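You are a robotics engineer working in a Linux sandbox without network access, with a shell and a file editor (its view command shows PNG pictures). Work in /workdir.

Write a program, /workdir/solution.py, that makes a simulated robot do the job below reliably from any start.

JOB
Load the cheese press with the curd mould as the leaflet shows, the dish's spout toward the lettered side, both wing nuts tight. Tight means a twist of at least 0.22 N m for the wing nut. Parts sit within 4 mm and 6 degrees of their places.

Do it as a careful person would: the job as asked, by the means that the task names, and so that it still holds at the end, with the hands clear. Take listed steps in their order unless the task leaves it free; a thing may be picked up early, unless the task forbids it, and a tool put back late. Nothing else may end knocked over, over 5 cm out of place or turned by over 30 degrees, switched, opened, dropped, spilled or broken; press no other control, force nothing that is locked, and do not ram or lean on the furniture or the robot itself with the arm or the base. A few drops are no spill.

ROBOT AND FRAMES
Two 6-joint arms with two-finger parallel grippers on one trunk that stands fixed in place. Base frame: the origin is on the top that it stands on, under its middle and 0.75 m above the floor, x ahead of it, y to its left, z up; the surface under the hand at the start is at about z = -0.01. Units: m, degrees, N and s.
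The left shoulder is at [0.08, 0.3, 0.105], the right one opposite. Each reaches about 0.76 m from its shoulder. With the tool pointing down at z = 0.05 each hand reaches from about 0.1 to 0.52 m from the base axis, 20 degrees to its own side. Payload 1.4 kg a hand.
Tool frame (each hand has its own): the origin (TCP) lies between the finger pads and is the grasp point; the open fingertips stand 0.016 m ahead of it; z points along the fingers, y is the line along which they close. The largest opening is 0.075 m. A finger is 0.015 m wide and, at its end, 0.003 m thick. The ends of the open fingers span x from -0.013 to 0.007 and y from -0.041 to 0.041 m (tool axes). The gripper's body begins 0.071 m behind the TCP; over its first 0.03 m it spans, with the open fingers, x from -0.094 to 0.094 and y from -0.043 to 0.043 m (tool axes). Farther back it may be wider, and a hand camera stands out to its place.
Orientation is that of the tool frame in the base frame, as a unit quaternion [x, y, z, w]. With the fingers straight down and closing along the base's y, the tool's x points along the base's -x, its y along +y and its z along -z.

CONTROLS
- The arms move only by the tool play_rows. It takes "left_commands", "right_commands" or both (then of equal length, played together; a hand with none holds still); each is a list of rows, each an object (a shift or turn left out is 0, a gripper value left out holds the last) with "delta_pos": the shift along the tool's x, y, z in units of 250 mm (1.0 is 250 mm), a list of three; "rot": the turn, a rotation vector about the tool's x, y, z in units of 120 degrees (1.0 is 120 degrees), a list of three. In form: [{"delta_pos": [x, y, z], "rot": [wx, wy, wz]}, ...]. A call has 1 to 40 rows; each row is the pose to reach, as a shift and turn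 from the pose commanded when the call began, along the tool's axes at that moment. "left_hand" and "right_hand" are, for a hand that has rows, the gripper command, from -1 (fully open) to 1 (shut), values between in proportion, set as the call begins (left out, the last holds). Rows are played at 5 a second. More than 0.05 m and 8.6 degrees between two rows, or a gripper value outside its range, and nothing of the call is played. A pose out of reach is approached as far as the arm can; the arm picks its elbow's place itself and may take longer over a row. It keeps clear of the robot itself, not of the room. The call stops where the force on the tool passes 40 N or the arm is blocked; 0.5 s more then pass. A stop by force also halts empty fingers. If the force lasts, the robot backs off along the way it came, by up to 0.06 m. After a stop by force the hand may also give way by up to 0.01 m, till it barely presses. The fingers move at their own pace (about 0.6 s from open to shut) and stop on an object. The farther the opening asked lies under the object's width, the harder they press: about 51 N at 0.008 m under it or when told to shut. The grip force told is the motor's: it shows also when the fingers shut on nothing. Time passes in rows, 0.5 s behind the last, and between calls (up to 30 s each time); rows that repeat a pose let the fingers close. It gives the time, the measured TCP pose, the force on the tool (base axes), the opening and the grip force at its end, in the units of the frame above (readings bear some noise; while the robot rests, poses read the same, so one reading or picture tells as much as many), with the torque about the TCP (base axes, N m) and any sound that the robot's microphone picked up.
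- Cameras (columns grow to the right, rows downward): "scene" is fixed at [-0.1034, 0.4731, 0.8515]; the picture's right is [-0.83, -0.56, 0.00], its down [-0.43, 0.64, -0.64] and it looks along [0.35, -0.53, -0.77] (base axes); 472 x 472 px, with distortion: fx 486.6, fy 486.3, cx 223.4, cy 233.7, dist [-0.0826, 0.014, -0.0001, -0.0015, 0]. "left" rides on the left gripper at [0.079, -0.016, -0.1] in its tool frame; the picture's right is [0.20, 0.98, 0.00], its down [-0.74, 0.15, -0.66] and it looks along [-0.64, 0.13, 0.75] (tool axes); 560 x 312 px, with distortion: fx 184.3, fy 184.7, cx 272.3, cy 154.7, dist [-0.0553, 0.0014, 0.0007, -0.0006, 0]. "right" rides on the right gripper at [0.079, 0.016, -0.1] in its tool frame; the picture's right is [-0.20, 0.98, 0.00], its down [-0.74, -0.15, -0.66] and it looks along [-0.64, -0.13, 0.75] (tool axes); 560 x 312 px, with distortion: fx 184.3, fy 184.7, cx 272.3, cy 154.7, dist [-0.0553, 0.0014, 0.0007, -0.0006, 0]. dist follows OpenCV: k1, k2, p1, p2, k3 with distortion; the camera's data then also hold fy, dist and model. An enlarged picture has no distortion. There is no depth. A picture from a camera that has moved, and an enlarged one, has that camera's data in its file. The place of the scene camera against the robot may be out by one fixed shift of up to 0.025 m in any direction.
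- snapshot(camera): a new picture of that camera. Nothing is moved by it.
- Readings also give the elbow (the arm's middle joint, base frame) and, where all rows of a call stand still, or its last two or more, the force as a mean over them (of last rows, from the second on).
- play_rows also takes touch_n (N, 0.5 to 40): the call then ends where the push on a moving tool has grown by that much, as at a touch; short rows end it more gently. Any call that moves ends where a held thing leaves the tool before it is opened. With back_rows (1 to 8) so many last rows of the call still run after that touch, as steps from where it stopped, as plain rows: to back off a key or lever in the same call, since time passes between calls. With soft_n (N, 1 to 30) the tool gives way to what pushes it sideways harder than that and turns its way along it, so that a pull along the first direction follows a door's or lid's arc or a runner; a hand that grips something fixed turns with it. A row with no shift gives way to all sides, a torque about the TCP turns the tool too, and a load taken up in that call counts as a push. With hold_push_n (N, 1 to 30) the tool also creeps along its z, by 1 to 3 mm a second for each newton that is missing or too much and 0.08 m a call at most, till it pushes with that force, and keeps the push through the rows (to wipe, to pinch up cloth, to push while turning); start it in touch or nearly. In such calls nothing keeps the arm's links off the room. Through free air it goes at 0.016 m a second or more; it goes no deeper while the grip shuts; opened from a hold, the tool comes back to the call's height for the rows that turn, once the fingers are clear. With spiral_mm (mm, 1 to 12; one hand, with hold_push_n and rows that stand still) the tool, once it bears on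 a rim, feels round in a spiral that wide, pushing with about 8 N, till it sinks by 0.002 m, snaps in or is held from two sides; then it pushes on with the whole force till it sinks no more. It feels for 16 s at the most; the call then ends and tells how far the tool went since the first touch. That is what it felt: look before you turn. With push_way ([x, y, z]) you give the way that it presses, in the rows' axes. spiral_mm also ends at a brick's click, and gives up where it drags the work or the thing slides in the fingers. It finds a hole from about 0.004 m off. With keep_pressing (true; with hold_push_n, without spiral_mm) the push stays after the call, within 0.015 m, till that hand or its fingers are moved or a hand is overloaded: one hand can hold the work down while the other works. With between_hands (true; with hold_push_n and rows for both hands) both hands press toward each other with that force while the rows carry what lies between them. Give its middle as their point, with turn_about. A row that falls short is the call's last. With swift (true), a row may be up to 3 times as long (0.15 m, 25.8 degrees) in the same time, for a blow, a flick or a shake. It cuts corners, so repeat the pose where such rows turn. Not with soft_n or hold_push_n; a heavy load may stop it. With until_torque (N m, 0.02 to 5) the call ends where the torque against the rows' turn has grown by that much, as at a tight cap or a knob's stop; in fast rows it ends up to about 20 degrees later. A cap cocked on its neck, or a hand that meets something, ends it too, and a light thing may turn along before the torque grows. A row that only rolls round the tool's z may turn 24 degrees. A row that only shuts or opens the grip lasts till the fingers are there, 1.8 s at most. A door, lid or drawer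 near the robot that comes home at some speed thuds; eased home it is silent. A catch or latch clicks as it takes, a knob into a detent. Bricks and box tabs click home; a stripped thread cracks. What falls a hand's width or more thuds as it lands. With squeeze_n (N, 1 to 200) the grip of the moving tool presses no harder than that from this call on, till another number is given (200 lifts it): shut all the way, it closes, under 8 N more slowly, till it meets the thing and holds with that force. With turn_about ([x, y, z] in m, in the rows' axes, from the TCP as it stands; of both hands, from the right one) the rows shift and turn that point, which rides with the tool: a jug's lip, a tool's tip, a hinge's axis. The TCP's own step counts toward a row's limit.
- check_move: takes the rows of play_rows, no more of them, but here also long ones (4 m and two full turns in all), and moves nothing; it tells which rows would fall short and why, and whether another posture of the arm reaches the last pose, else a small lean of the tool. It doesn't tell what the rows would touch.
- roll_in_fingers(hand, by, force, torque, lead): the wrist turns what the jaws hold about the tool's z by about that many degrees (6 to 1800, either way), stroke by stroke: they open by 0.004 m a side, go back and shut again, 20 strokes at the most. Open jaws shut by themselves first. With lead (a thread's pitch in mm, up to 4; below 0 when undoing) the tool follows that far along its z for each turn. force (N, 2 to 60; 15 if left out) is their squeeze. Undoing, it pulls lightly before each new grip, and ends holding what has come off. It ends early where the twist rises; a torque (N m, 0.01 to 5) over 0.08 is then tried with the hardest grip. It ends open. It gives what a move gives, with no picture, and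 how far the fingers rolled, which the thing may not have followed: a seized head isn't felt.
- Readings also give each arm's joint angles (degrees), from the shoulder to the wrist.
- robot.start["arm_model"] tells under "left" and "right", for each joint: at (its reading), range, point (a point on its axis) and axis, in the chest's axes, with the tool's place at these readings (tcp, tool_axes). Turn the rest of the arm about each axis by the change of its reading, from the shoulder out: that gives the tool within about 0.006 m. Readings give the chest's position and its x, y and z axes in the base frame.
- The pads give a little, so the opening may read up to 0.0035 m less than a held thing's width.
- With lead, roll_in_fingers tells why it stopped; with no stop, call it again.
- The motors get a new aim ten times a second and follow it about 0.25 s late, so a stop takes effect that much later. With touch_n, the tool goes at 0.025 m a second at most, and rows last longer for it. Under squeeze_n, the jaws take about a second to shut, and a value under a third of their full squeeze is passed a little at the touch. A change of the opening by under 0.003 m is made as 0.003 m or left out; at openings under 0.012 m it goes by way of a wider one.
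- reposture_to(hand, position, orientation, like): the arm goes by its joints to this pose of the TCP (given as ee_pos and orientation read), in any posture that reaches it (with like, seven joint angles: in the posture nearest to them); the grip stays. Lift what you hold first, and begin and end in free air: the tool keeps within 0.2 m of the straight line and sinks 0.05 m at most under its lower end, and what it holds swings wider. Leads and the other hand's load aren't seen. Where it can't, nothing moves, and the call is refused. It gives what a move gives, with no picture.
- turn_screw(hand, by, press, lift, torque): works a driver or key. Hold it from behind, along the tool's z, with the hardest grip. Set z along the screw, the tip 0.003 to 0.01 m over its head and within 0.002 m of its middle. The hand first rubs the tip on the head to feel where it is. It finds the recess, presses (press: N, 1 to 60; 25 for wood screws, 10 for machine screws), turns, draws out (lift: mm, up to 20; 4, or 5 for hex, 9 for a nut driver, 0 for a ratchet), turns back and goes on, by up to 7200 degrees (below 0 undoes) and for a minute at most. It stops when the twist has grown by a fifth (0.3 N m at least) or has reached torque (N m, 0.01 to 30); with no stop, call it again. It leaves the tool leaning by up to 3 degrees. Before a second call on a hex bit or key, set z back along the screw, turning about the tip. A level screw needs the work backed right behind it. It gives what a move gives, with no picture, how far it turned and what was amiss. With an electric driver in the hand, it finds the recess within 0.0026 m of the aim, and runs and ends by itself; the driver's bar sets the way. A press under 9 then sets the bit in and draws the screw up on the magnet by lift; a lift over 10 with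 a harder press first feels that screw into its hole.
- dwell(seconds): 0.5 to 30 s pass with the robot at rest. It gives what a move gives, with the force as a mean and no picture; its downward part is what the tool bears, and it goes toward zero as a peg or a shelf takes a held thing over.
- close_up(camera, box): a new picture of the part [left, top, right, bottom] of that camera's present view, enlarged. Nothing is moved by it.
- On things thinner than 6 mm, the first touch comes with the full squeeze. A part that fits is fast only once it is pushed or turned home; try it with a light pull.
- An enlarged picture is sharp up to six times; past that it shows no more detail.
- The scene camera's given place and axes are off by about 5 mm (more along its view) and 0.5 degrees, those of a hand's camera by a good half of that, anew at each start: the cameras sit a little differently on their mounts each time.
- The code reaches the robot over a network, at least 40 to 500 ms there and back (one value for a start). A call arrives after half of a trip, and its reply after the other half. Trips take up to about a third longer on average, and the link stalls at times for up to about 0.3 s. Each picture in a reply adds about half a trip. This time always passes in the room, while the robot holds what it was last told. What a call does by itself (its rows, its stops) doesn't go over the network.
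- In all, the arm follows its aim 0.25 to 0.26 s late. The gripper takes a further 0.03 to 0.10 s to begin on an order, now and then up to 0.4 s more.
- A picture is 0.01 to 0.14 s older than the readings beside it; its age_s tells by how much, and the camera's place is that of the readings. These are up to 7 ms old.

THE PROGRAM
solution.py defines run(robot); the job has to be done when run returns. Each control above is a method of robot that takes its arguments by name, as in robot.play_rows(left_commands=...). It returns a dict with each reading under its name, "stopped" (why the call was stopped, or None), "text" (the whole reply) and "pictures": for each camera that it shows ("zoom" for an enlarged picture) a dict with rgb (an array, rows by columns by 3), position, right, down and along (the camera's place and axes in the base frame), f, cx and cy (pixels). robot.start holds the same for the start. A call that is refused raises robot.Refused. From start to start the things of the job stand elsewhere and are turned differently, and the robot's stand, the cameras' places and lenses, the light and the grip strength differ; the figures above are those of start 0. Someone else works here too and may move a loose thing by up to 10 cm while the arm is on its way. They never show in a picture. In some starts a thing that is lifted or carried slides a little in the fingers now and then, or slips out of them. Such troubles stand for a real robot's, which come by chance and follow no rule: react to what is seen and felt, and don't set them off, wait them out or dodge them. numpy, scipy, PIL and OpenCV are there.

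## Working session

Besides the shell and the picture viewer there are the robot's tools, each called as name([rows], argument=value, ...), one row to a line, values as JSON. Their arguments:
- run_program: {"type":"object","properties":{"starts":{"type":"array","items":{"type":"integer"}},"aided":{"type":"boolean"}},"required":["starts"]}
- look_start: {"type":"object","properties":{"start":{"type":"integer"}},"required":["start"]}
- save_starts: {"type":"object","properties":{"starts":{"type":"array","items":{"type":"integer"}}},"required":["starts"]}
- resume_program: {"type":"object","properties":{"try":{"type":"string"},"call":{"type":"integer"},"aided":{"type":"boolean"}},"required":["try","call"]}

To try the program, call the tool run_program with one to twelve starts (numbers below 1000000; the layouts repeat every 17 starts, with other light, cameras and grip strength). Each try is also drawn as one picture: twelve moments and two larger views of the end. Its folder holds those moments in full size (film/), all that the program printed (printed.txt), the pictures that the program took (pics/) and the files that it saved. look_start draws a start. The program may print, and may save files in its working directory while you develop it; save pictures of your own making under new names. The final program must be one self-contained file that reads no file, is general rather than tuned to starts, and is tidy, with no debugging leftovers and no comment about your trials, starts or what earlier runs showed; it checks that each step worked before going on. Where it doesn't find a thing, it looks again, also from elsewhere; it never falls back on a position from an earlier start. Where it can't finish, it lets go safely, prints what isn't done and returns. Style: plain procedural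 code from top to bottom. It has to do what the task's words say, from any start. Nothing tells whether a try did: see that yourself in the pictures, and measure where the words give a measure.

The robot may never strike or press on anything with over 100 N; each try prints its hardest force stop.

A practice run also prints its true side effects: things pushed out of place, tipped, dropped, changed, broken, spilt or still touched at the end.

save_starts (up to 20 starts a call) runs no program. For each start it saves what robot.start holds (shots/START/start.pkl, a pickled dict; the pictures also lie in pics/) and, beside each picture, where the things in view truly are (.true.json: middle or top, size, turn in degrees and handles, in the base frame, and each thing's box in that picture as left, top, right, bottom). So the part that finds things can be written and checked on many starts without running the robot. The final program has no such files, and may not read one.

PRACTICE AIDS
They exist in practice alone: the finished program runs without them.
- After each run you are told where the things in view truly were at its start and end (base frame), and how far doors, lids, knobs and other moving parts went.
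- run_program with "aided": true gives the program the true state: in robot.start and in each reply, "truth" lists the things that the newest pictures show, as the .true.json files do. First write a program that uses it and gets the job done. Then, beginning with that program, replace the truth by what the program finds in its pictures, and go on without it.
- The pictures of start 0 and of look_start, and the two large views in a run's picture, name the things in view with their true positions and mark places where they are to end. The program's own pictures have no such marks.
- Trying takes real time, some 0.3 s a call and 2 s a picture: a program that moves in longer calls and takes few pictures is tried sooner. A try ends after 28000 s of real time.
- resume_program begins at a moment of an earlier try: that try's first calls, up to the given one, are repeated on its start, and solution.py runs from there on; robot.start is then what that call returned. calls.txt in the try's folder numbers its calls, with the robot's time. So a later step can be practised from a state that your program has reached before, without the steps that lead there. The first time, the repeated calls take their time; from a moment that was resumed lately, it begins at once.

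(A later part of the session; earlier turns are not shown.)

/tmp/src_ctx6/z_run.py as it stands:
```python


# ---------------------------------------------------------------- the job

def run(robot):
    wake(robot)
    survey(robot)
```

```bash
cd /workdir && cat src/j_handling.py src/z_run.py
```

```text
# ---------------------------------------------------------------- taking

def observe(hand, name, slack, views, anew=False):
    """Corrects a resting thing's pose and the arm's errors by the hand's pictures; False if it doesn't show."""
    T, views = THINGS[name], [past_hand(hand, view) for view in views]
    fit, share, info = fit_part(views, name, T, seeming(hand, T, slack), anew)
    if not convincing(views, name, fit, share, 0.1):
        return False
    turned = gap(T, fit)[5]
    THINGS[name] = adopt(hand, nudged(T, np.r_[np.zeros(5), turned * (abs(turned) > 10)]), fit, info, slack)
    return True


def spot(robot, hand, name):
    """Looks at a loose part where it was last seen and around there; False if it isn't there."""
    T, on_table = THINGS[name], THINGS[name][2, 3] < 0.01 and tilt_of(THINGS[name]) < PROPPED
    THINGS[name] = upright(T, 0) if on_table else T
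    for across, yaw in ((0.002, 4), (0.012, 90)):
        slack = spread_of(across, *((0.0004, 0.2) if on_table else (0.001, 1)), 0 if kind_of(name) in ROUND else yaw)
        view = look_at(robot, hand, name, 0.004 + 2 * np.sqrt(np.trace(seeming(hand, T, slack)[:2, :2])))
        if observe(hand, name, slack, [view], anew=yaw > 10):
            return True
    return False


def bore_on_top(robot, hand):
    return bore_shows(look_at(robot, hand, 'block'), 'block', THINGS['block'] @ FALLEN['block-upturned'])


def gripping(hand):
    return ARMS[hand]['opening'] > 0.0008


def check_hold(robot, hand, views=()):
    """Fits the held part in the hand's pictures, as it may have shifted between the pads; False if that fails."""
    arm, here = ARMS[hand], tool(hand)
    name, T = arm['load'], here @ arm['hold']
    pads = here @ shift(z=0.008)
    J = np.kron(np.eye(2), here[:3, :3])
    J[:3, 3:] = np.radians(np.cross(here[:3, :3].T, T[:3, 3] - pads[:3, 3]).T)
    for doubt in (1, 2.5, 5) if gripping(hand) else ():
        cov = J @ np.diag((doubt * np.array([0.002, 0.0005, 0.002, 1.5, 3, 1.5])) ** 2) @ J.T
        cov[5, 5] += 10 ** 2 * (kind_of(name) == 'nut')
        guesses = [pads @ shift(z=0.002 * doubt * out) @ turn(y=2.5 * doubt * tip) @ inv(pads) @ T
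                   for out, tip in ((0, 1), (0, -1), (1, 0), (1, 1), (1, -1))]
        if doubt > 1 or not views:
            views = [look_at(robot, hand, name, 0.006 * doubt)]
        seen = [posed(hand, view) for view in views]
        fit, share, _ = fit_part(seen, name, T, cov, guesses=guesses)
        if convincing(seen, name, fit, share, 0.1):
            arm['hold'] = inv(here) @ fit
            return True
    return False


def shut_on(robot, hand, name, opening):
    """Shuts the jaws on the part; False if they are stopped, or have a nut by a wing's faces or its thin flange."""
    shut = jaws(robot, hand, 0)
    if kind_of(name) != 'nut':
        return shut
    if 0.017 < ARMS[hand]['opening'] < 0.03:
        jaws(robot, hand, opening)
        settle(robot, hand, shift(z=0.0025) @ tool(hand), tries=2)
        spot(robot, hand, name)
        shut = jaws(robot, hand, 0)
    return shut and (0.01 < ARMS[hand]['opening'] < 0.017 or ARMS[hand]['opening'] > 0.03)


def precarious(hand):
    """Whether the jaws have a nut's hub at the pads' edge, from where it would creep out."""
    arm = ARMS[hand]
    hub = carry(arm['hold'], (0, 0, 0.009))
    return kind_of(arm['load']) == 'nut' and arm['opening'] < 0.03 and abs(hub[0]) > 0.0035


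def take(robot, name, hand, G, opening):
    """Takes the part with the tool at G in its frame and lifts it; False if it has moved or didn't come along."""
    arm, was, top = ARMS[hand], THINGS[name], height_of(name)

    def gripped():
        return (THINGS[name] if tilt_of(was) > PROPPED else upright(THINGS[name])) @ G

    def above(tips):
        return shift(z=tips - carry(G, (0, 0, TIP))[2]) @ gripped()

    heights = max(0.11 - was[2, 3], top + 0.03), top + 0.016, top + 0.006
    travel(robot, hand, leaned(hand, above(heights[0]), room=4))
    arm['halt'] = None
    for tips in heights:
        if not spot(robot, hand, name):
            forget(name)
            return False
        if name == 'block' and name in LAST_SEEN and bore_on_top(robot, hand):
            THINGS['block-upturned'] = THINGS.pop(name)
            return False
        moved = gap(was, THINGS[name])
        if np.linalg.norm(moved[:2]) > 0.015 or abs(moved[5]) > 10:
            return False
        settle(robot, hand, above(tips), 0.003 + 0.03 * (tips - top), tries=2)
    glide(robot, hand, gripped(), 0.25, free=False)
    for _ in range(3):
        if arm['halt'] or settle(robot, hand, gripped(), 0.0012, tries=3) > 0.004:
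            arm['shunned'].append(angles(hand, gripped()))
            glide(robot, hand, above(top + 0.02))
            return False
        if not spot(robot, hand, name) or np.linalg.norm(gap(tool(hand), gripped())[:3]) < 0.0022:
            break
    if not shut_on(robot, hand, name, opening):
        arm['shunned'].append(arm['q'])
        jaws(robot, hand, opening)
        glide(robot, hand, above(top + 0.02))
        return False
    offset = inv(tool(hand)) @ THINGS[name]
    arm.update(load=name, hold=shift(y=inv(G)[1, 3] - offset[1, 3]) @ offset, release=opening, light=arm['sag'].copy())
    loosen(hand, 0.3)
    glide(robot, hand, shift(z=0.04) @ tool(hand), 0.3)
    if check_hold(robot, hand) and not precarious(hand):
        return True
    if gripping(hand):
        glide(robot, hand, was @ inv(offset), 0.3, free=False)
        arm['shunned'].append(arm['q'])
        let_go(robot, hand)
    return False


def let_go(robot, hand):
    """Opens the jaws and draws them up out of the part."""
    arm = ARMS[hand]
    name = arm['load']
    THINGS[name] = pose_of(name)
    jaws(robot, hand, arm['release'])
    arm.update(load=None, sag=arm['light'])
    loosen(hand, 0.3)
    rise = THINGS[name][2, 3] + height_of(name) + 0.018 - carry(tool(hand), (0, 0, TIP))[2]
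    glide(robot, hand, shift(z=rise) @ tool(hand), 0.3)


def holder(name):
    return next(hand for hand, arm in ARMS.items() if arm['load'] == name)


# ---------------------------------------------------------------- placing

def best_turn(hand, goal, turned, rise, skip=()):
    """The goal, turned in the way that suits the present hold best."""
    arm, goals = ARMS[hand], goal @ turns(2, turned)
    return turned[np.argmin(strain(hand, arm['load'], goals @ inv(arm['hold']), arm['release'], rise, skip))]


def marks_of(hand):
    """The points of the held part's foot that have to meet their places, in the tool's frame."""
    arm = ARMS[hand]
    return carry(arm['hold'], [(0, y, 0) for y in (RODS if arm['load'] == 'bar' else [0])])


def holding_at(hand, T):
    """The tool's pose that has the held part at T, tipped as far as the wrist needs."""
    return tool(hand, leaned(hand, T @ inv(ARMS[hand]['hold']), T[:3, 3]))


def set_down(robot, hand, goal):
    """Lowers the held part to the table at goal."""
    name = ARMS[hand]['load']
    if goal is None:
        raise Trouble(f'there is no free place for the {name}')
    goal = goal @ turn(z=best_turn(hand, goal, ALIKE[kind_of(name)], 0.03))
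    travel(robot, hand, angles(hand, holding_at(hand, shift(z=0.07) @ goal)))
    check_hold(robot, hand)
    settle(robot, hand, holding_at(hand, shift(z=0.012) @ goal), 0.004, marks_of(hand), 1)
    if not gripping(hand):
        raise Trouble(f'the {name} has slipped out')
    glide(robot, hand, holding_at(hand, shift(z=-0.004) @ goal), 0.1, free=False)
    let_go(robot, hand)
    THINGS[name] = upright(THINGS[name], 0)
    if tilt_of(goal) > 10:
        forget(name)


def rods_for(name):
    return RODS if name == 'bar' else [y for y, nut in zip(RODS, PARTS[5:]) if nut == name]


def in_sight(hand, T, points):
    """The share of the points that the hand's camera would see past the held part with the tool at T."""
    arm = ARMS[hand]
    view = dict(CAMERAS[hand], T=T @ arm['mount'])
    cover = [(fingers(arm['opening'])[1], T), (SHAPES[kind_of(arm['load'])], T @ arm['hold'])]
    return np.mean(in_picture(view, pixel(view, points), 10) & ~covered(cover, view['T'][:3, 3], points))


def lookout(hand, over):
    """Joint readings that hold the part at over, or beside it if it would hide the knob or rods that it goes on."""
    name = ARMS[hand]['load']
    rings = [ring(0.008, ROD_TOP, y=y) for y in rods_for(name)] + [ring(0.014, 0.113)] * (name == 'block')
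    if not rings:
        return angles(hand, holding_at(hand, over))
    points = carry(THINGS['press'], np.vstack(rings)[:, :3])
    steps = corners(np.arange(-5, 6) * 0.014, np.arange(-3, 4) * 0.02, [0])
    q = np.array([angles(hand, holding_at(hand, over @ shift(*step))) for step in steps])
    able = (spare(hand, q) > 2) & (arm_room(hand, q, solids(skip=[name])) > 0.015)
    seen = np.array([in_sight(hand, T, points) for T in tool(hand, q)])
    return q[np.argmax(able * (1 + seen) - 3 * np.linalg.norm(steps, axis=1))]


def sight_rod(robot, hand, y, views):
    """Corrects the arm's errors by a look at the bar, which shows how far off the rod's end is, then at that end."""
    press, bar, end = THINGS['press'], seat_of('bar'), THINGS['press'] @ shift(0, y, ROD_TOP)
    views = [past_hand(hand, view) for view in [look_at(robot, hand, 'bar'), *views]]
    fit, share, _ = best_fit(views, SHAPES['bar'], bar, spread_of(0.004, 0.004, 1, 1), hiders('bar', 'press'))
    if share > 0.4:
        press = shift(*gap(end, fit @ inv(bar) @ end)[:3]) @ press
        fit = refine(views, dict(SHAPES['press'], edges=rod_end(y)), press, spread_of(0.0007, 0.0007, 0, 0), 0.0015,
                     hiders('press'))[0]
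        loosen(hand, 0.3)
        adopt(hand, end, fit @ shift(0, y, ROD_TOP), np.linalg.inv(spread_of(0.0007, 0.0007, 1, 1)),
              spread_of(0.0002, 0.0002, 0.3, 0.3))


def sight_seat(robot, hand, press_too=True):
    """Looks at the held part, the press and what the part goes on."""
    name = ARMS[hand]['load']
    support = SEAT[kind_of(name)][0]
    views = [look_at(robot, hand, thing, 0.006) for thing in (name, support) if thing != 'press']
    for y in rods_for(name):
        rod = carry(THINGS['press'], rod_end(y)[:, :3])
        if in_sight(hand, tool(hand), rod) > 0.1:
            views.append(close_up(robot, hand, rod, 0.012))
    if not check_hold(robot, hand, views):
        raise Trouble(f'the {name} has slipped')
    if press_too:
        sight_press(robot, hand, views)
    if support != 'press':
        observe(hand, support, spread_of(0.0007, 0.0004, 0.3, 0), views)
    if kind_of(name) == 'nut':
        sight_rod(robot, hand, *rods_for(name), views)


def lifted(hand, seat):
    """How high the held part's foot still is above its seat."""
    return carry(tool(hand), marks_of(hand))[:, 2].max() - seat[2, 3]


def lower(robot, hand, seat, height):
    """Eases the held part toward so high above its seat, and gives how high it then is."""
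    ease(robot, hand, angles(hand, holding_at(hand, shift(z=height) @ seat)), free=False)
    return lifted(hand, seat)


def stir(robot, hand, seat, radius):
    """Rubs the held part lightly round its seat's mouth in a spiral, out and back, so that it drops in."""
    name = ARMS[hand]['load']
    T = upright(seat, pose_of(name)[2, 3] - 0.004)
    out = np.linspace(0.001, radius, int(radius / 0.00017))
    size, a = np.r_[out, out[::-1], 0], np.r_[out, out[::-1] + 0.0006, 0] * 2 * np.pi / 0.0012
    swing = np.degrees(size / ROD_Y) * 0.7 * np.sin(0.62 * a) * (name == 'bar')
    path = [angles(hand, holding_at(hand, nudged(T, np.r_[r * np.cos(b), r * np.sin(b), 0, 0, 0, w])))
            for r, b, w in zip(size, a, swing)]
    drive(robot, hand, path, free=False)


def line_up(robot, hand, turned, hover, press_too=True):
    """Brings the held part to hover just over its seat's mouth, turned by so much; gives the seat as last seen.

    Without press_too, the press is looked at only from beside the seat, where the part hides less of it.
    """
    name = ARMS[hand]['load']
    depth = SEAT[kind_of(name)][2]

    def over(height):
        return shift(z=depth + height) @ seat_of(name) @ turn(z=turned)

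    travel(robot, hand, lookout(hand, over(0.03)))
    sight_seat(robot, hand)
    if name in ('block', 'bar'):
        glide(robot, hand, tool(hand, lookout(hand, over(0.022))))
        sight_seat(robot, hand)
        glide(robot, hand, holding_at(hand, over(0.022)))
    settle(robot, hand, holding_at(hand, over(0.013)), 0.002, marks_of(hand), 2)
    for look in range(5):
        sight_seat(robot, hand, press_too)
        T = holding_at(hand, over(hover))
        miss = carry(tool(hand), marks_of(hand)) - carry(T, marks_of(hand))
        if np.linalg.norm(miss * (1, 1, 0.3), axis=1).max() < 0.0008 + 0.0002 * look:
            break
        if settle(robot, hand, T, 0.0008, marks_of(hand), 3) > 0.006:
            raise Trouble(f'the {name} cannot be brought over its place')
    return over(-depth)


def sink(robot, hand, seat, depth):
    """Lowers the held part into its seat's mouth, rubbing it about if it catches; False if it stays out."""
    lower(robot, hand, seat, depth - 0.007)
    for radius, dip in ((0.003, 0.003), (0.005, 0.002), (None, 0.001)):
        if depth > 0.01 and depth - 0.009 < lifted(hand, seat) < depth:
            lower(robot, hand, seat, depth - 0.013)
        if lifted(hand, seat) < depth - (0.009 if depth > 0.01 else dip):
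            return True
        if radius:
            stir(robot, hand, seat, radius)
    return False


def shift_bar(robot, hand, seat, depth):
    """Lines the bar up anew by the scene camera when it has caught on the rods' ends; False if that doesn't show it."""
    T = shift(z=depth - lifted(hand, seat)) @ pose_of('bar')
    views = [look_at(robot, 'scene', 'press', 0.02)]
    press = fit_press(views, spread_of(0.001, 0.001, 0.4, 0.3))[0]
    views = [look_at(robot, 'scene', 'bar', 0.015)]
    fit, share, _ = fit_part(views, 'bar', press @ inv(THINGS['press']) @ T, spread_of(0.004, 0.0007, 0.7, 1.5))
    if not convincing(views, 'bar', fit, share, 0.3):
        return False
    ARMS[hand]['hold'] = inv(tool(hand)) @ THINGS['press'] @ inv(press) @ fit
    glide(robot, hand, shift(z=0.006) @ tool(hand), 0.2, free=False)
    return settle(robot, hand, holding_at(hand, shift(z=depth + 0.004) @ seat), 0.0008, marks_of(hand), 3) < 0.003


def place(robot, name):
    """Sets the held part on its seat, as near to the press's middle as that lets it go."""
    hand, depth = holder(name), SEAT[name][2]
    for attempt in range(4):
        turned = best_turn(hand, seat_of(name), end_turns(name), depth + 0.006, ['mould'])
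        seat = line_up(robot, hand, turned, 0.004, name != 'bar' or attempt % 2 == 0)
        sunk = sink(robot, hand, seat, depth)
        if not sunk and name == 'bar' and shift_bar(robot, hand, seat, depth):
            sunk = sink(robot, hand, seat, depth)
        if sunk:
            home = shift(*THINGS['press'][:2, 3] - seat[:2, 3]) @ seat
            if depth > 0.01:
                glide(robot, hand, holding_at(hand, shift(z=0.006) @ home), 0.15, free=False)
                for height in (0.003, -0.001):
                    lower(robot, hand, home, height)
            if lifted(hand, home) < 0.012:
                return let_go(robot, hand)
        glide(robot, hand, holding_at(hand, shift(z=depth + 0.03) @ seat), 0.2)
    raise Trouble(f'the {name} does not go into its place')


def shows_seated(robot, hand, name):
    """Whether the hand's camera shows the part in its place."""
    seat = seat_of(name)
    seat = seat @ turn(z=min(ALIKE[name], key=lambda a: abs(wrap(yaw_of(inv(seat) @ THINGS[name]) - a))))
    views = [look_at(robot, hand, name)]
    sight_press(robot, hand, views)
    for guess in (upright(THINGS[name], seat[2, 3]), seat, THINGS[name]):
        THINGS[name] = guess
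        if observe(hand, name, spread_of(0.002, 0.001, 0.8, 0 if name in ROUND else 2), views):
            off = gap(seat, THINGS[name])
            return (np.linalg.norm(THINGS[name][:2, 3] - THINGS['press'][:2, 3]) < 0.003 and off[2] < 0.0025
                    and np.linalg.norm(off[3:5]) < (1.5 if name == 'dish' else 2.5)
                    and (name in ROUND or abs(off[5]) < 3)
                    and (name != 'dish' or spout_shows([posed(hand, views[0])], THINGS[name])))
    return False


def seated(robot, name):
    """Whether the part shows in its place, from where the hand at work is or else from elsewhere."""
    middle = THINGS['press'][:2, 3]
    hand = min(HANDS, key=lambda hand: (ARMS[hand]['parked'], np.linalg.norm(ARMS[hand]['foot'] - middle)))
    tried = [ARMS[hand]['q']]
    while not shows_seated(robot, hand, name):
        if len(tried) == 3 or not go_look(robot, hand, skin(name, seat_of(name))[:, :3], avoid=tried):
            return False
        tried.append(ARMS[hand]['q'])
    return True


def in_the_way(name):
    """A loose part that stands where this one has to go, or None."""
    body = skin(kind_of(name), seat_of(name))[:, :3]
    for other in PARTS:
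        if other in THINGS and other not in PLACED + [name]:
            bulk = [(THINGS[other] @ frame, *sizes) for frame, *sizes in BULK[kind_of(other)]]
            if distance(body, bulk).min() < 0.006:
                return other
    return None


def next_move(name):
    """The part to take next (a fallen one, one in this one's way, or itself), its stopover or None, and the grip."""
    fallen = next((thing for thing in THINGS if kind_of(thing) in FALLEN), None)
    moved = fallen or in_the_way(name) or name
    grip = best_grip(name, seat_of(name), end_turns(name), True) if moved == name else [np.inf]
    strained, aside = raised(moved) if fallen else stopover(moved) if grip[0] > 5.5 else (np.inf, None)
    if strained + 2.5 < grip[0]:
        grip = best_grip(moved, aside, ALIKE[kind_of(moved)], False)
    else:
        aside = None
    if grip[0] > 40:
        forget(moved)
        raise Trouble(f'the {moved} is out of reach')
    return moved, aside, grip[1:]


def permitted(robot, hand, T):
    """Whether the robot, which keeps its distance from itself, would bring the tool down to T with room to spare."""
    park(robot, other_than(hand))
    way = route(hand, leaned(hand, shift(z=0.1) @ T, room=4))
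    if way is None:
        return False
    around = [leaned(hand, shift(*step) @ T) for step in corners((-0.005, 0.005), (-0.005, 0.005), [0])]
    path = np.vstack([way[::len(way) // 34 + 1], way[-1], around])
    return 'fall short' not in robot.check_move(**rows_for(hand, in_range(hand, path)))['text']


def get(robot, name):
    """Takes the part in a grip that suits its seat, or first moves it or what is in its way; True once it is held."""
    for _ in range(25):
        moved, aside, (hand, G, opening) = next_move(name)
        bearings_taken(robot, hand)
        jaws(robot, hand, opening)
        if permitted(robot, hand, THINGS[moved] @ G):
            taken = take(robot, moved, hand, G, opening)
            if taken and aside is not None:
                set_down(robot, hand, aside)
            return taken and aside is None
        ARMS[hand]['shunned'].append(angles(hand, THINGS[moved] @ G))
    raise Trouble(f'the {name} cannot be got at')


def tip_up(robot):
    """Stands the lying mould on its foot by pushing the top of its rim over with one pad, which leans under it."""
    name = 'mould-lying'
    if distance(carry(THINGS[name], [(-0.0825, 0, 0.02)]), solids(skip=[name, 'table']))[0] < 0.015:
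        raise Lost('the mould has fallen over, with no room to stand it up')
    arc = [carry(shift(-0.045) @ turn(y=-angle), (0.08, 0, 0.085)) for angle in range(0, 46, 5)]
    rim = np.array([shift(*point) for point in (arc[0] + (0.03, 0, 0.04), arc[0] + (0.02, 0, 0), *arc)])
    leans = corners(range(10, 41, 5), range(-30, 31, 10), (-25, 0, 25))
    paths = np.array([rim @ turn(y=a) @ turn(x=b) @ turn(z=c) @ shift(-WIDEST / 2, 0, -0.018) @ turn(z=side)
                      @ leaning(0) for side in (90, -90) for a, b, c in leans])
    poor = np.tile(np.sum(((leans - (25, 0, 0)) / (10, 25, 30)) ** 2, 1), 2)
    totals = {hand: strain(hand, name, THINGS[name] @ paths[:, 1:6:2], WIDEST, 0).max(1) + poor for hand in HANDS}
    hand = min(HANDS, key=lambda hand: totals[hand].min())
    path, was = paths[np.argmin(totals[hand])], THINGS[name]
    if totals[hand].min() > 40:
        raise Lost('the mould has rolled out of reach')
    bearings_taken(robot, hand)
    jaws(robot, hand, WIDEST)
    travel(robot, hand, leaned(hand, was @ path[0], room=4))
    if spot(robot, hand, name) and abs(gap(was, THINGS[name])[5]) < 10:
        for T in path[:2]:
            settle(robot, hand, THINGS[name] @ T, 0.002, tries=2)
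        drive(robot, hand, [leaned(hand, THINGS[name] @ T) for T in path[2:]], 0.15, free=False)
        glide(robot, hand, shift(z=0.03) @ tool(hand), 0.15)
    THINGS['mould'] = THINGS.pop(name) @ shift(-0.0825)
    park(robot, hand)
    forget('mould')


def at_seat(name):
    return name in PARTS and name in THINGS and np.linalg.norm(gap(seat_of(name), pose_of(name))[:3]) < 0.015


def stuck(robot, hand):
    """Whether the held part stays in its seat against a gentle pull."""
    T = pose_of(ARMS[hand]['load'])
    if not at_seat(ARMS[hand]['load']) or lower(robot, hand, T, 0.011) > 0.004:
        return False
    lower(robot, hand, T, 0)
    return True


def empty_hands(robot):
    """After a mishap: sets down what a hand still holds, and forgets the place of what it has lost."""
    for hand, arm in ARMS.items():
        name = arm['load']
        if name and gripping(hand) and not stuck(robot, hand):
            arm['shunned'].append(arm['q'])
            elsewhere = THINGS[name][2, 3] > 0.01 or name in LAST_SEEN
            set_down(robot, hand, (stopover if name in PARTS else raised)(name)[1] if elsewhere else THINGS[name])
        elif at_seat(name):
            let_go(robot, hand)
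        elif name:
            forget(name)
            arm.update(load=None, sag=arm['light'])
            park(robot, hand)


def bring(robot, name, put, check):
    """Takes the part and has put() set it in its place, over again until check() finds it there."""
    why = f'the {name} does not sit right'
    for _ in range(12):
        try:
            empty_hands(robot)
            find(robot)
            if at_seat(name) and check(robot, name):
                return PLACED.append(name)
            if 'mould-lying' in THINGS:
                tip_up(robot)
            elif not missing() and get(robot, name):
                put(robot, name)
        except Lost:
            raise
        except (Trouble, robot.Refused) as trouble:
            why = trouble
    raise Trouble(why)


# ---------------------------------------------------------------- the job

def put_down_here(robot, hand):
    """Lowers what the hand holds straight down till it rests on something, and lets go."""
    name = ARMS[hand]['load']
    body, obstacles = skin(kind_of(name), pose_of(name))[:, :3], solids(skip=[name])
    drop = next(z for z in np.arange(0, 1, 0.002) if distance(body - z * UP, obstacles).min() <= 0)
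    glide(robot, hand, shift(z=-drop) @ tool(hand), 0.15, free=False)
    let_go(robot, hand)


def withdraw(robot):
    """Sets down what is still held and takes the hands clear."""
    with suppress(Trouble, robot.Refused):
        empty_hands(robot)
    for hand in sorted(HANDS, key=lambda hand: ARMS[hand]['load'] is None):
        with suppress(Trouble, robot.Refused):
            if ARMS[hand]['load']:
                put_down_here(robot, hand)
            park(robot, hand)


def run(robot):
    wake(robot)
    try:
        survey(robot)
        for name in PARTS[:5]:
            bring(robot, name, place, seated)
        pair_nuts()
        for name in PARTS[5:]:
            bring(robot, name, start_thread, run_down)
        tighten(robot)
    except Exception as trouble:
        undone = [f'placing the {name}' for name in PARTS if name not in PLACED] + ['tightening the nuts']
        print(f'Stopped, because {trouble}. Not done: {", ".join(undone)}.')
    withdraw(robot)
```

```bash
cd /workdir && cat src/c_vision.py src/i_choosing.py
```

```text
# ---------------------------------------------------------------- pictures

ALL_OPEN = np.ones((1, 1), np.float32)  # the mask of a picture in which nothing is blanked out


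def make_view(picture):
    """The picture in Lab colours, with its camera's pose and lens."""
    T = np.eye(4)
    u, _, vt = np.linalg.svd(np.array([picture['right'], picture['down'], picture['along']]).T)
    T[:3, :3], T[:3, 3] = u @ vt, picture['position']
    rgb = np.asarray(picture['rgb'], np.float32) / 255
    lab = cv2.GaussianBlur(cv2.cvtColor(rgb, cv2.COLOR_RGB2LAB), (0, 0), 0.9)
    return dict(T=T, lab=lab, f=np.array([picture['f'], picture.get('fy', picture['f'])]),
                centre=np.array([picture['cx'], picture['cy']]), dist=picture.get('dist'), cover=[], open=ALL_OPEN)


def pixel(view, P):
    q = carry(inv(view['T']), P)
    xy = q[..., :2] / np.maximum(q[..., 2:], 1e-3)
    if view['dist'] is not None:
        r2 = np.minimum(np.sum(xy ** 2, -1, keepdims=True), 5.0)
        xy = xy * (1 + view['dist'][0] * r2 + view['dist'][1] * r2 ** 2)
    return xy * view['f'] + view['centre']


def in_picture(view, uv, border=2):
    h, w = view['lab'].shape[:2]
    return np.all((uv >= border) & (uv < (w - 1 - border, h - 1 - border)), axis=-1)


def sample(image, uv):
    uv = np.asarray(uv, np.float32)
    return cv2.remap(image, uv[..., 0], uv[..., 1], cv2.INTER_LINEAR, borderMode=cv2.BORDER_REPLICATE)


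def traced(view, body, T, others=()):
    """The body's visible edge points at pose T: place, pixel, outward normal in the picture, light side."""
    eye = view['T'][:3, 3]
    P, along, out, light = outline(body, carry(inv(T), eye))
    P, along, out = carry(T, P), along @ T[:3, :3].T, out @ T[:3, :3].T
    uv = pixel(view, P)
    shown = in_picture(view, uv, 4)
    if len(P):
        shown &= sample(view['open'], uv[None])[0] > 0.5
    for other, U in list(others) + view['cover']:
        shown &= ~hidden(other, carry(inv(U), eye), carry(inv(U), P))
    way = pixel(view, P + 1e-4 * along) - uv
    normal = unit(way[:, ::-1] * (1, -1))
    normal *= np.sign(np.sum(normal * (pixel(view, P + 1e-4 * out) - uv), 1) + 1e-12)[:, None]
    return P[shown], uv[shown], normal[shown], light[shown]


def edge_profiles(view, uv, normal, light, reach):
    """Across each edge point: where the picture has edges that run the same way, and how clear they are."""
    s = np.arange(-np.ceil(reach) - 1, np.ceil(reach) + 1.1, 1.0)
    spots = uv[:, None] + normal[:, None] * s[:, None]
    side = 1.5 * normal[:, None, ::-1] * (1, -1)
    a, b, c = (sample(view['lab'], spots + k * side) for k in (-1, 0, 1))
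    across = np.gradient(a + b + c, axis=1) / 3
    size = np.linalg.norm(across, axis=2)
    lengthwise = np.linalg.norm(c - a, axis=2) / 3
    clear = size ** 2 / (size ** 2 + 1.5 ** 2 + 3 * lengthwise ** 2) * (0.6 + 0.4 * size / (size + 5))
    clear *= np.where(light[:, None] * across[..., 0] < 0, 0.1, 1.0) * sample(view['open'], spots)
    left, mid, right = size[:, :-2], size[:, 1:-1], size[:, 2:]
    peak = (mid >= left) & (mid > right) & in_picture(view, spots[:, 1:-1], 1)
    where = s[1:-1] + np.clip(0.5 * (right - left) / np.maximum(2 * mid - left - right, 1e-6), -0.5, 0.5)
    return where, clear[:, 1:-1] * peak


def spread_of(across, up, tilt, yaw):
    """The covariance of a pose that may be off by so many m and degrees."""
    return np.diag(np.maximum([across, across, up, tilt, tilt, yaw], 1e-5) ** 2)


def refine(views, body, T, cov, reach=0.006, others=(), anchor=None):
    """Fits the body's edges to the pictures from pose T on; cov tells how far it may be from anchor.

    Gives the pose, the share of its edges that were found, and the information
    that the pictures hold on the pose.
    """
    anchor = T if anchor is None else anchor
    prior = np.linalg.inv(cov)
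    share, info = 0.0, np.zeros((6, 6))
    for width in np.r_[np.geomspace(reach, 0.0008, 5), 0.0004]:
        rows = []
        for view in views:
            P, uv, normal, light = traced(view, body, T, others)
            if len(P) < 4:
                continue
            rate = np.stack([np.sum((pixel(view, P + 1e-4 * e) - uv) * normal, 1) / 1e-4 for e in np.eye(3)], 1)
            J = np.c_[rate, np.radians(np.cross(P - T[:3, 3], rate))]
            spread = np.maximum(0.5 * width * np.linalg.norm(rate, axis=1), 0.8)
            rows.append((J, spread, *edge_profiles(view, uv, normal, light, min(2.5 * spread.max() + 1, 60))))
        if not rows:
            return T, 0.0, np.zeros((6, 6))
        step, offset = np.zeros(6), gap(anchor, T)
        for _ in range(8):
            info, pull, found = np.zeros((6, 6)), np.zeros(6), []
            for J, spread, where, clear in rows:
                miss = where - (J @ step)[:, None]
                vote = clear * np.exp(-0.5 * (miss / spread[:, None]) ** 2)
                total = vote.sum(1)
                weight = total / (total + 0.3) / (3 * spread ** 2)
                info += J.T @ (J * weight[:, None])
                pull += J.T @ (weight * np.sum(vote * miss, 1) / (total + 1e-9))
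                found.append(np.max(clear * np.exp(-0.5 * (miss / (spread[:, None] + 0.4)) ** 4), 1))
            step += np.linalg.solve(info + prior, pull - prior @ (offset + step))
        T, share = nudged(T, step), float(np.mean(np.concatenate(found)))
    return T, share, info


def agreement(view, body, T, others=()):
    """The share of the body's edges that the picture shows within a millimetre of pose T."""
    _, uv, normal, light = traced(view, body, T, others)
    if len(uv) < 4:
        return 0.0
    reach = max(1.2, 0.001 * view['f'][0] / np.linalg.norm(T[:3, 3] - view['T'][:3, 3]))
    where, clear = edge_profiles(view, uv, normal, light, 1.5 * reach)
    return float(np.sum(np.max(clear * np.exp(-0.5 * (where / reach) ** 2), 1)) / (len(uv) + 5))


def slide(view, body, T, span, turned=(0,), others=(), keep=3):
    """The best few poses for the body's edges within span of T, shifted level and turned about the vertical."""
    scale = view['f'][0] / np.linalg.norm(T[:3, 3] - view['T'][:3, 3])
    pitch = max(span / 14, 1.2 / scale)
    lab = cv2.GaussianBlur(view['lab'], (0, 0), max(0.5, 0.25 * pitch * scale))
    field = cv2.GaussianBlur(edge_field(lab), (0, 0), 0.5 * pitch * scale)
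    n = int(np.ceil(span / pitch))
    grid = np.stack(np.meshgrid(*[np.arange(-n, n + 1) * pitch] * 2, [0.0]), -1).reshape(-1, 3)
    boundless = dict(view, lab=np.empty((10 ** 5, 10 ** 5, 0)), centre=view['centre'] + 5e4, open=ALL_OPEN)
    tried = []
    for angle in turned:
        U = nudged(T, np.r_[0, 0, 0, 0, 0, angle])
        P, _, normal, _ = traced(boundless, body, U, others)
        if len(P) < 8:
            continue
        P, normal = P[::len(P) // 150 + 1], normal[::len(P) // 150 + 1]
        uv = pixel(view, P + grid[:, None])
        double = np.c_[normal[:, 0] ** 2 - normal[:, 1] ** 2, 2 * normal[:, 0] * normal[:, 1]]
        score = np.mean(np.sum(sample(field, uv) * double, 2) * in_picture(view, uv) * sample(view['open'], uv), 1)
        tried += [(score[k], np.r_[grid[k], 0, 0, angle]) for k in np.argsort(-score)[:40]]
    best = []
    for _, step in sorted(tried, key=lambda t: -t[0]):
        if all(np.linalg.norm(step[:2] - b[:2]) > 2.5 * pitch or abs(step[5] - b[5]) > 12 for b in best):
            best.append(step)
            if len(best) == keep:
                break
    return [nudged(T, step) for step in best]


def edge_field(lab):
    """Thin edges as vectors of twice their direction's angle, so that either light side counts alike."""
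    gx, gy = (cv2.Sobel(lab, cv2.CV_32F, *k, scale=0.125) for k in ((1, 0), (0, 1)))
    field = np.dstack([np.sum(gx * gx - gy * gy, 2), np.sum(2 * gx * gy, 2)])
    power = np.sum(gx * gx + gy * gy, 2)
    return field / (power + cv2.GaussianBlur(power, (0, 0), 3) + 1.0)[..., None]


def plan_view(view, z, pitch):
    """The picture as seen from straight above, true for things at height z, and each cell's place."""
    X, Y = np.meshgrid(np.arange(-0.15, 0.80, pitch), np.arange(-0.92, 0.92, pitch))
    P = np.dstack([X, Y, np.full_like(X, z)])
    uv = pixel(view, P)
    seen = in_picture(view, uv) & (carry(inv(view['T']), P)[..., 2] > 0.03)
    scale = view['f'][0] / abs(view['T'][2, 3] - z)
    return sample(cv2.GaussianBlur(view['lab'], (0, 0), max(0.3, 0.25 * pitch * scale)), uv), seen, P


def redness(lab):
    return 100 * (lab[..., 1] + lab[..., 2] / 2) / (lab[..., 0] + 16)


def likeness(kind, lab):
    """From 0 to 1, how well colours suit the part's top."""
    L, a, b = lab[..., 0], lab[..., 1], lab[..., 2]
    chroma = np.hypot(a, b)
    if kind == 'follower':
        return np.clip((-b - 10) / 12, 0, 1)
    if standing(kind) == 'nut':
        return np.clip((b - 16) / 16, 0, 1) * np.clip((b - a) / 12, 0, 1)
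    if standing(kind) in ('dish', 'mould'):
        return np.clip((L - 25) / 25, 0, 1) * np.clip((38 - chroma) / 14, 0, 1) * np.clip((b + 25) / 10, 0, 1)
    if kind == 'block-lying':
        return np.clip((redness(lab) - 20) / 20, 0, 1)
    if standing(kind) == 'block':
        return np.clip((a + b + 4) / 10, 0, 1)
    return np.clip((a + b - 2) / 12, 0, 1) * np.clip((L - 15) / 15, 0, 1)


# The height of each part's clearest level outline, and the turns that are searched.
OUTLINES = dict(press=(0.030, range(-90, 90, 4)), dish=(0.020, [0]), mould=(0.080, [0]), follower=(0.008, [0]),
                block=(0.050, [0]), bar=(0.018, range(-90, 90, 3)), nut=(0.011, [0]))
OUTLINES.update({'block-lying': (0.024, [0]), 'mould-lying': (0.0425, [0])})


def sightings(view, kind, count, near=None):
    """The likeliest poses of a part anywhere on the table, best first; those near a given place count for more."""
    z, turned = OUTLINES[kind]
    pitch = 0.002 if kind in ('nut', 'block') else 0.003
    lab, seen, P = plan_view(view, z, pitch)
    colour = likeness(kind, lab).astype(np.float32)
    blots = {'nut': (lab[..., 2] + 30 * colour, 17), 'block-lying': (redness(lab), 35),
             'mould-lying': (lab[..., 0] - redness(lab), 45)}
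    if kind in blots:
        tint, cells = blots[kind]
        tint = np.where(seen, tint, 0).astype(np.float32)
        specks = cv2.morphologyEx(tint, cv2.MORPH_TOPHAT, np.ones((cells, cells), np.uint8))
        best = cv2.GaussianBlur(specks, (0, 0), cells / 5)
        angle = np.zeros_like(best)
    else:
        field = cv2.GaussianBlur(edge_field(lab) * seen[..., None], (0, 0), 0.8).astype(np.float32)
        e = SHAPES[kind]['edges']
        e = e[(np.abs(e[:, 2] - z) < 0.0045) & (e[:, 5] == 0)]
        if kind == 'dish':
            e = e[np.hypot(e[:, 0], e[:, 1]) < 0.059]
        n = int(np.hypot(e[:, 0], e[:, 1]).max() / pitch) + 2
        best, angle = np.zeros(seen.shape, np.float32), np.zeros(seen.shape)
        for a in turned:
            R = turn(z=a)
            cells = np.round(carry(R, e[:, :3]) / pitch).astype(int) + n
            across = 2 * (np.arctan2(e[:, 4], e[:, 3]) + np.radians(a + 90))
            score = 0
            for k, part in enumerate((np.cos(across), np.sin(across))):
                kernel = np.zeros((2 * n + 1, 2 * n + 1), np.float32)
                np.add.at(kernel, (cells[:, 1], cells[:, 0]), part / len(e))
                score = score + cv2.filter2D(field[..., k], -1, kernel, borderType=cv2.BORDER_CONSTANT)
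            angle[score > best] = a
            best = np.maximum(best, score)
        best = best * (0.2 + 0.8 * cv2.blur(colour, (9, 9)))
    best = best * seen * (np.hypot(P[..., 0] - 0.06, np.abs(P[..., 1]) - 0.3) < 0.70)
    if near is not None:
        best = best * (0.3 + np.exp(-np.sum((P - near) ** 2, 2) / 0.25 ** 2))
    found = []
    for _ in range(count):
        k = np.unravel_index(np.argmax(best), best.shape)
        if best[k] <= 0:
            break
        found.append(shift(*P[k][:2]) @ turn(z=angle[k]))
        best[np.linalg.norm(P - P[k], axis=2) < 0.035] = 0
    return found


# ---------------------------------------------------------------- choosing a grip

TIP = 0.016
# What a part goes on, how high above that one's foot, and how far it slides down into or over it.
SEAT = dict(dish=('press', 0.0285, 0.0055), mould=('dish', 0.0025, 0.005), follower=('mould', 0.054, 0.026),
            block=('follower', 0.008, 0.020), bar=('press', 0.143, 0.027), nut=('press', ROD_TOP, 0.0))
ANY_TURN = np.arange(0, 360, 10.0)
ALIKE = dict(dish=[0.0], mould=ANY_TURN, follower=ANY_TURN, block=ANY_TURN, bar=[0.0, 180.0], nut=[0.0, 180.0])
# Where the fingertips take a part (they close along y), how far open they come, and how poor a choice that is.
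TAKEN = dict(
    dish=[(turn(z=a) @ shift(0.0571, 0, 0.009) @ turn(z=flip) @ shift(-0.005), 0.016, 0)
          for a in range(35, 330, 10) for flip in (90, -90)],
    mould=[(shift(0.0412, 0, 0.062) @ turn(z=flip) @ shift(-0.005), 0.02, 0) for flip in (90, -90)],
    follower=[(shift(z=0.0115), 0.038, 0)],
    block=[(shift(z=0.028), 0.07, 0)],
    bar=[(shift(0, y, 0.004) @ turn(z=90), 0.06, (y / 0.04) ** 2) for y in (-0.03, -0.015, 0, 0.015, 0.03)]
    + [(shift(0, y, 0.004) @ turn(z=90), 0.06, 6.0) for y in (-0.06, 0.06)],
    nut=[(shift(z=0.0055) @ turn(z=a), 0.036 + abs(a) / 2000, (a / 15) ** 2) for a in (-12, 0, 12)]
    + [(shift(z=0.007) @ turn(z=90), 0.06, 3.0)])
TAKEN.update({kind: [(shift(z=z) @ turn(z=a), opening, 0) for a in range(0, 360, step)] for kind, z, opening, step in
              (('block-lying', 0.012, 0.07, 90), ('block-upturned', 0.02, 0.07, 180),
               ('nut-lying', 0.0005, 0.06, 180), ('nut-upturned', 0.003, 0.06, 180))})
ALIKE.update({kind: [0.0] for kind in FALLEN})


def leaning(degrees):
    """The tool over its fingertips, leaning about the closing line where the pads bear."""
    return shift(z=0.005) @ DOWN @ turns(1, degrees) @ shift(z=0.005 - TIP)


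def grips(kind):
    """The tool's poses in the part's frame, leaning about the closing line; their openings; their poorness."""
    found = [(place @ leaning(lean), opening, poor + (lean / 25) ** 2)
             for place, opening, poor in TAKEN[kind] for lean in range(-45, 36, 5)]
    return [np.array(column) for column in zip(*found)]


def seat_of(name):
    """Where the part is to end. The lettered side of the press is its -x side."""
    kind = kind_of(name)
    support, height, _ = SEAT[kind]
    T = (upright(THINGS[support]) if support in PLACED + ['press'] else seat_of(support)) @ shift(z=height)
    if kind == 'nut':
        return T @ shift(y=RODS[PARTS.index(name) - 5])
    if kind in ('mould', 'follower'):
        return shift(*np.clip(THINGS['press'][:2, 3] - T[:2, 3], -0.0008, 0.0008)) @ T
    return T @ turn(z=180) if kind == 'dish' else T


def strain(hand, name, tools, opening, rise, skip=()):
    """How awkward each of the tool poses is for holding the part, there and up to rise above."""
    arm = ARMS[hand]
    q = angles(hand, np.array([shift(z=z) @ tools for z in (0, rise / 2, rise)]))
    over = np.maximum(q[..., 3] - arm['range'][1, 3] + 3, 0)
    loose = spare(hand, q - over[..., None] * np.eye(6)[3]).min(0)
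    tipped = over.max(0) / (6 if name == 'bar' and skip else 1.5)
    able = (loose > 1.5) & (tipped < 3) & (np.abs(tools[..., 2, 1]) < 0.5)
    q = q[:, able]
    room = np.minimum(arm_room(hand, q, solids(skip=[name])),
                      ball_room(tool(hand, q), finger_balls(opening), solids(skip=[name, 'table', *skip])) + 0.006)
    result = np.full(loose.shape, np.inf)
    result[able] = 4 * np.exp(-loose[able] / 4) + tipped[able] ** 2 + 12 * np.exp(-room.min(0, initial=1) / 0.007) \
        + (np.linalg.norm(tools[able][:, :2, 3] - arm['foot'], axis=1) / 0.55) ** 4 \
        + sum(4 * np.exp(-(np.abs(q[0] - bad).max(1) / 12) ** 2) for bad in arm['shunned'])
    return result


def over_swing(found, half):
    """From the strains at ANY_TURN (rows), the worst in a swing by half to either side of each."""
    return np.max([np.roll(found, k, 0) for k in range(-half // 10, half // 10 + 1)], 0)


def strains(hand, name, T, turned, seated=False):
    """The strain for each of the part's turns at T (rows) and each grip (columns)."""
    kind = kind_of(name)
    G, openings, _ = grips(kind)
    rise, skip = (SEAT[kind][2] + 0.006, ['mould']) if seated else (0.03, [])
    found = strain(hand, name, T @ turns(2, turned)[:, None] @ G, openings.max(), rise, skip)
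    return over_swing(found, 40) if kind == 'nut' and seated else found


def best_grip(name, goal, turned, seated):
    """The least strain to take the part and set it at goal; the hand, its tool's pose in the part, its opening."""
    kind, found = kind_of(name), []
    G, openings, poor = grips(kind)
    for hand in HANDS:
        taking = strains(hand, name, THINGS[name], ALIKE[kind])
        total = taking + strains(hand, name, goal, turned, seated).min(0) + poor
        m, n = np.unravel_index(np.argmin(total), total.shape)
        found.append((total[m, n], hand, turn(z=ALIKE[kind][m]) @ G[n], openings[n]))
    return min(found, key=lambda choice: choice[0])


def end_turns(name):
    return ANY_TURN if kind_of(name) == 'nut' else ALIKE[kind_of(name)]


def free_spots(name):
    """Clear places on the table, those first that lie on the part's way to the press."""
    spots = corners(np.arange(0.15, 0.46, 0.06), np.arange(-0.54, 0.55, 0.06), [0])
    obstacles = solids(skip=[name, 'table']) + [(THINGS['press'], 0.11, 0.03, 0, 0.03)]
    spots = spots[distance(spots + 0.01 * UP, obstacles) > 0.05]
    way = np.linalg.norm(spots - THINGS[name][:3, 3], axis=1) + np.linalg.norm(spots - THINGS['press'][:3, 3], axis=1)
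    return spots[np.argsort(way)[:30]]


def raised(name):
    """A pose on the table, turned so far that the fallen part drops onto its foot from it, and the strain of that.

    If no grip allows that where it lies, the pose is one that merely lies better.
    """
    kind, best = kind_of(name), (np.inf, None)
    G, openings, poor = grips(kind)
    for hand in HANDS:
        taking = strains(hand, name, THINGS[name], [0.0]) + poor
        for spot, angle in product(free_spots(name)[:12], (0, 65, 70, 75, 80)):
            T = turn(y=-angle)
            poses = shift(*spot - skin(kind, T)[:, 2].min() * UP) @ turns(2, np.arange(0, 360, 20.0)) @ T
            setting = strain(hand, name, poses[:, None] @ G, openings[0], 0.03)
            total = (taking + setting).min(1) + min(80 - angle, 35) / 4
            if total.min() < best[0]:
                best = total.min(), poses[np.argmin(total)]
    return best


def stopover(name):
    """A free place on the table where the part can be set down and taken anew for its seat, and the strain of that."""
    kind, best = kind_of(name), (np.inf, None)
    poor, turned = grips(kind)[2], np.arange(0, 360, 15.0) if kind not in ROUND else ANY_TURN
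    first = [strains(hand, name, THINGS[name], ALIKE[kind]).min(0) + poor for hand in HANDS]
    last = [strains(hand, name, seat_of(name), end_turns(name), True).min(0) + poor for hand in HANDS]
    obstacles = solids(skip=[name, 'table'])
    for spot in free_spots(name):
        poses = shift(*spot) @ turns(2, turned)
        there = [strains(hand, name, shift(*spot), turned) for hand in HANDS]
        legs = [np.min([(strained + end).min(1) for strained, end in zip(there, ends)], 0) for ends in (first, last)]
        if kind in ROUND:
            legs = [np.full_like(leg, leg.min()) for leg in legs]
        elif kind != 'dish':
            legs = [np.minimum(leg, np.roll(leg, len(turned) // 2)) for leg in legs]
        total = legs[0] + legs[1] + 12 * np.exp(-ball_room(poses, skin(kind, np.eye(4)), obstacles) / 0.01)
        if total.min() < best[0]:
            best = total.min(), poses[np.argmin(total)]
    return best
```

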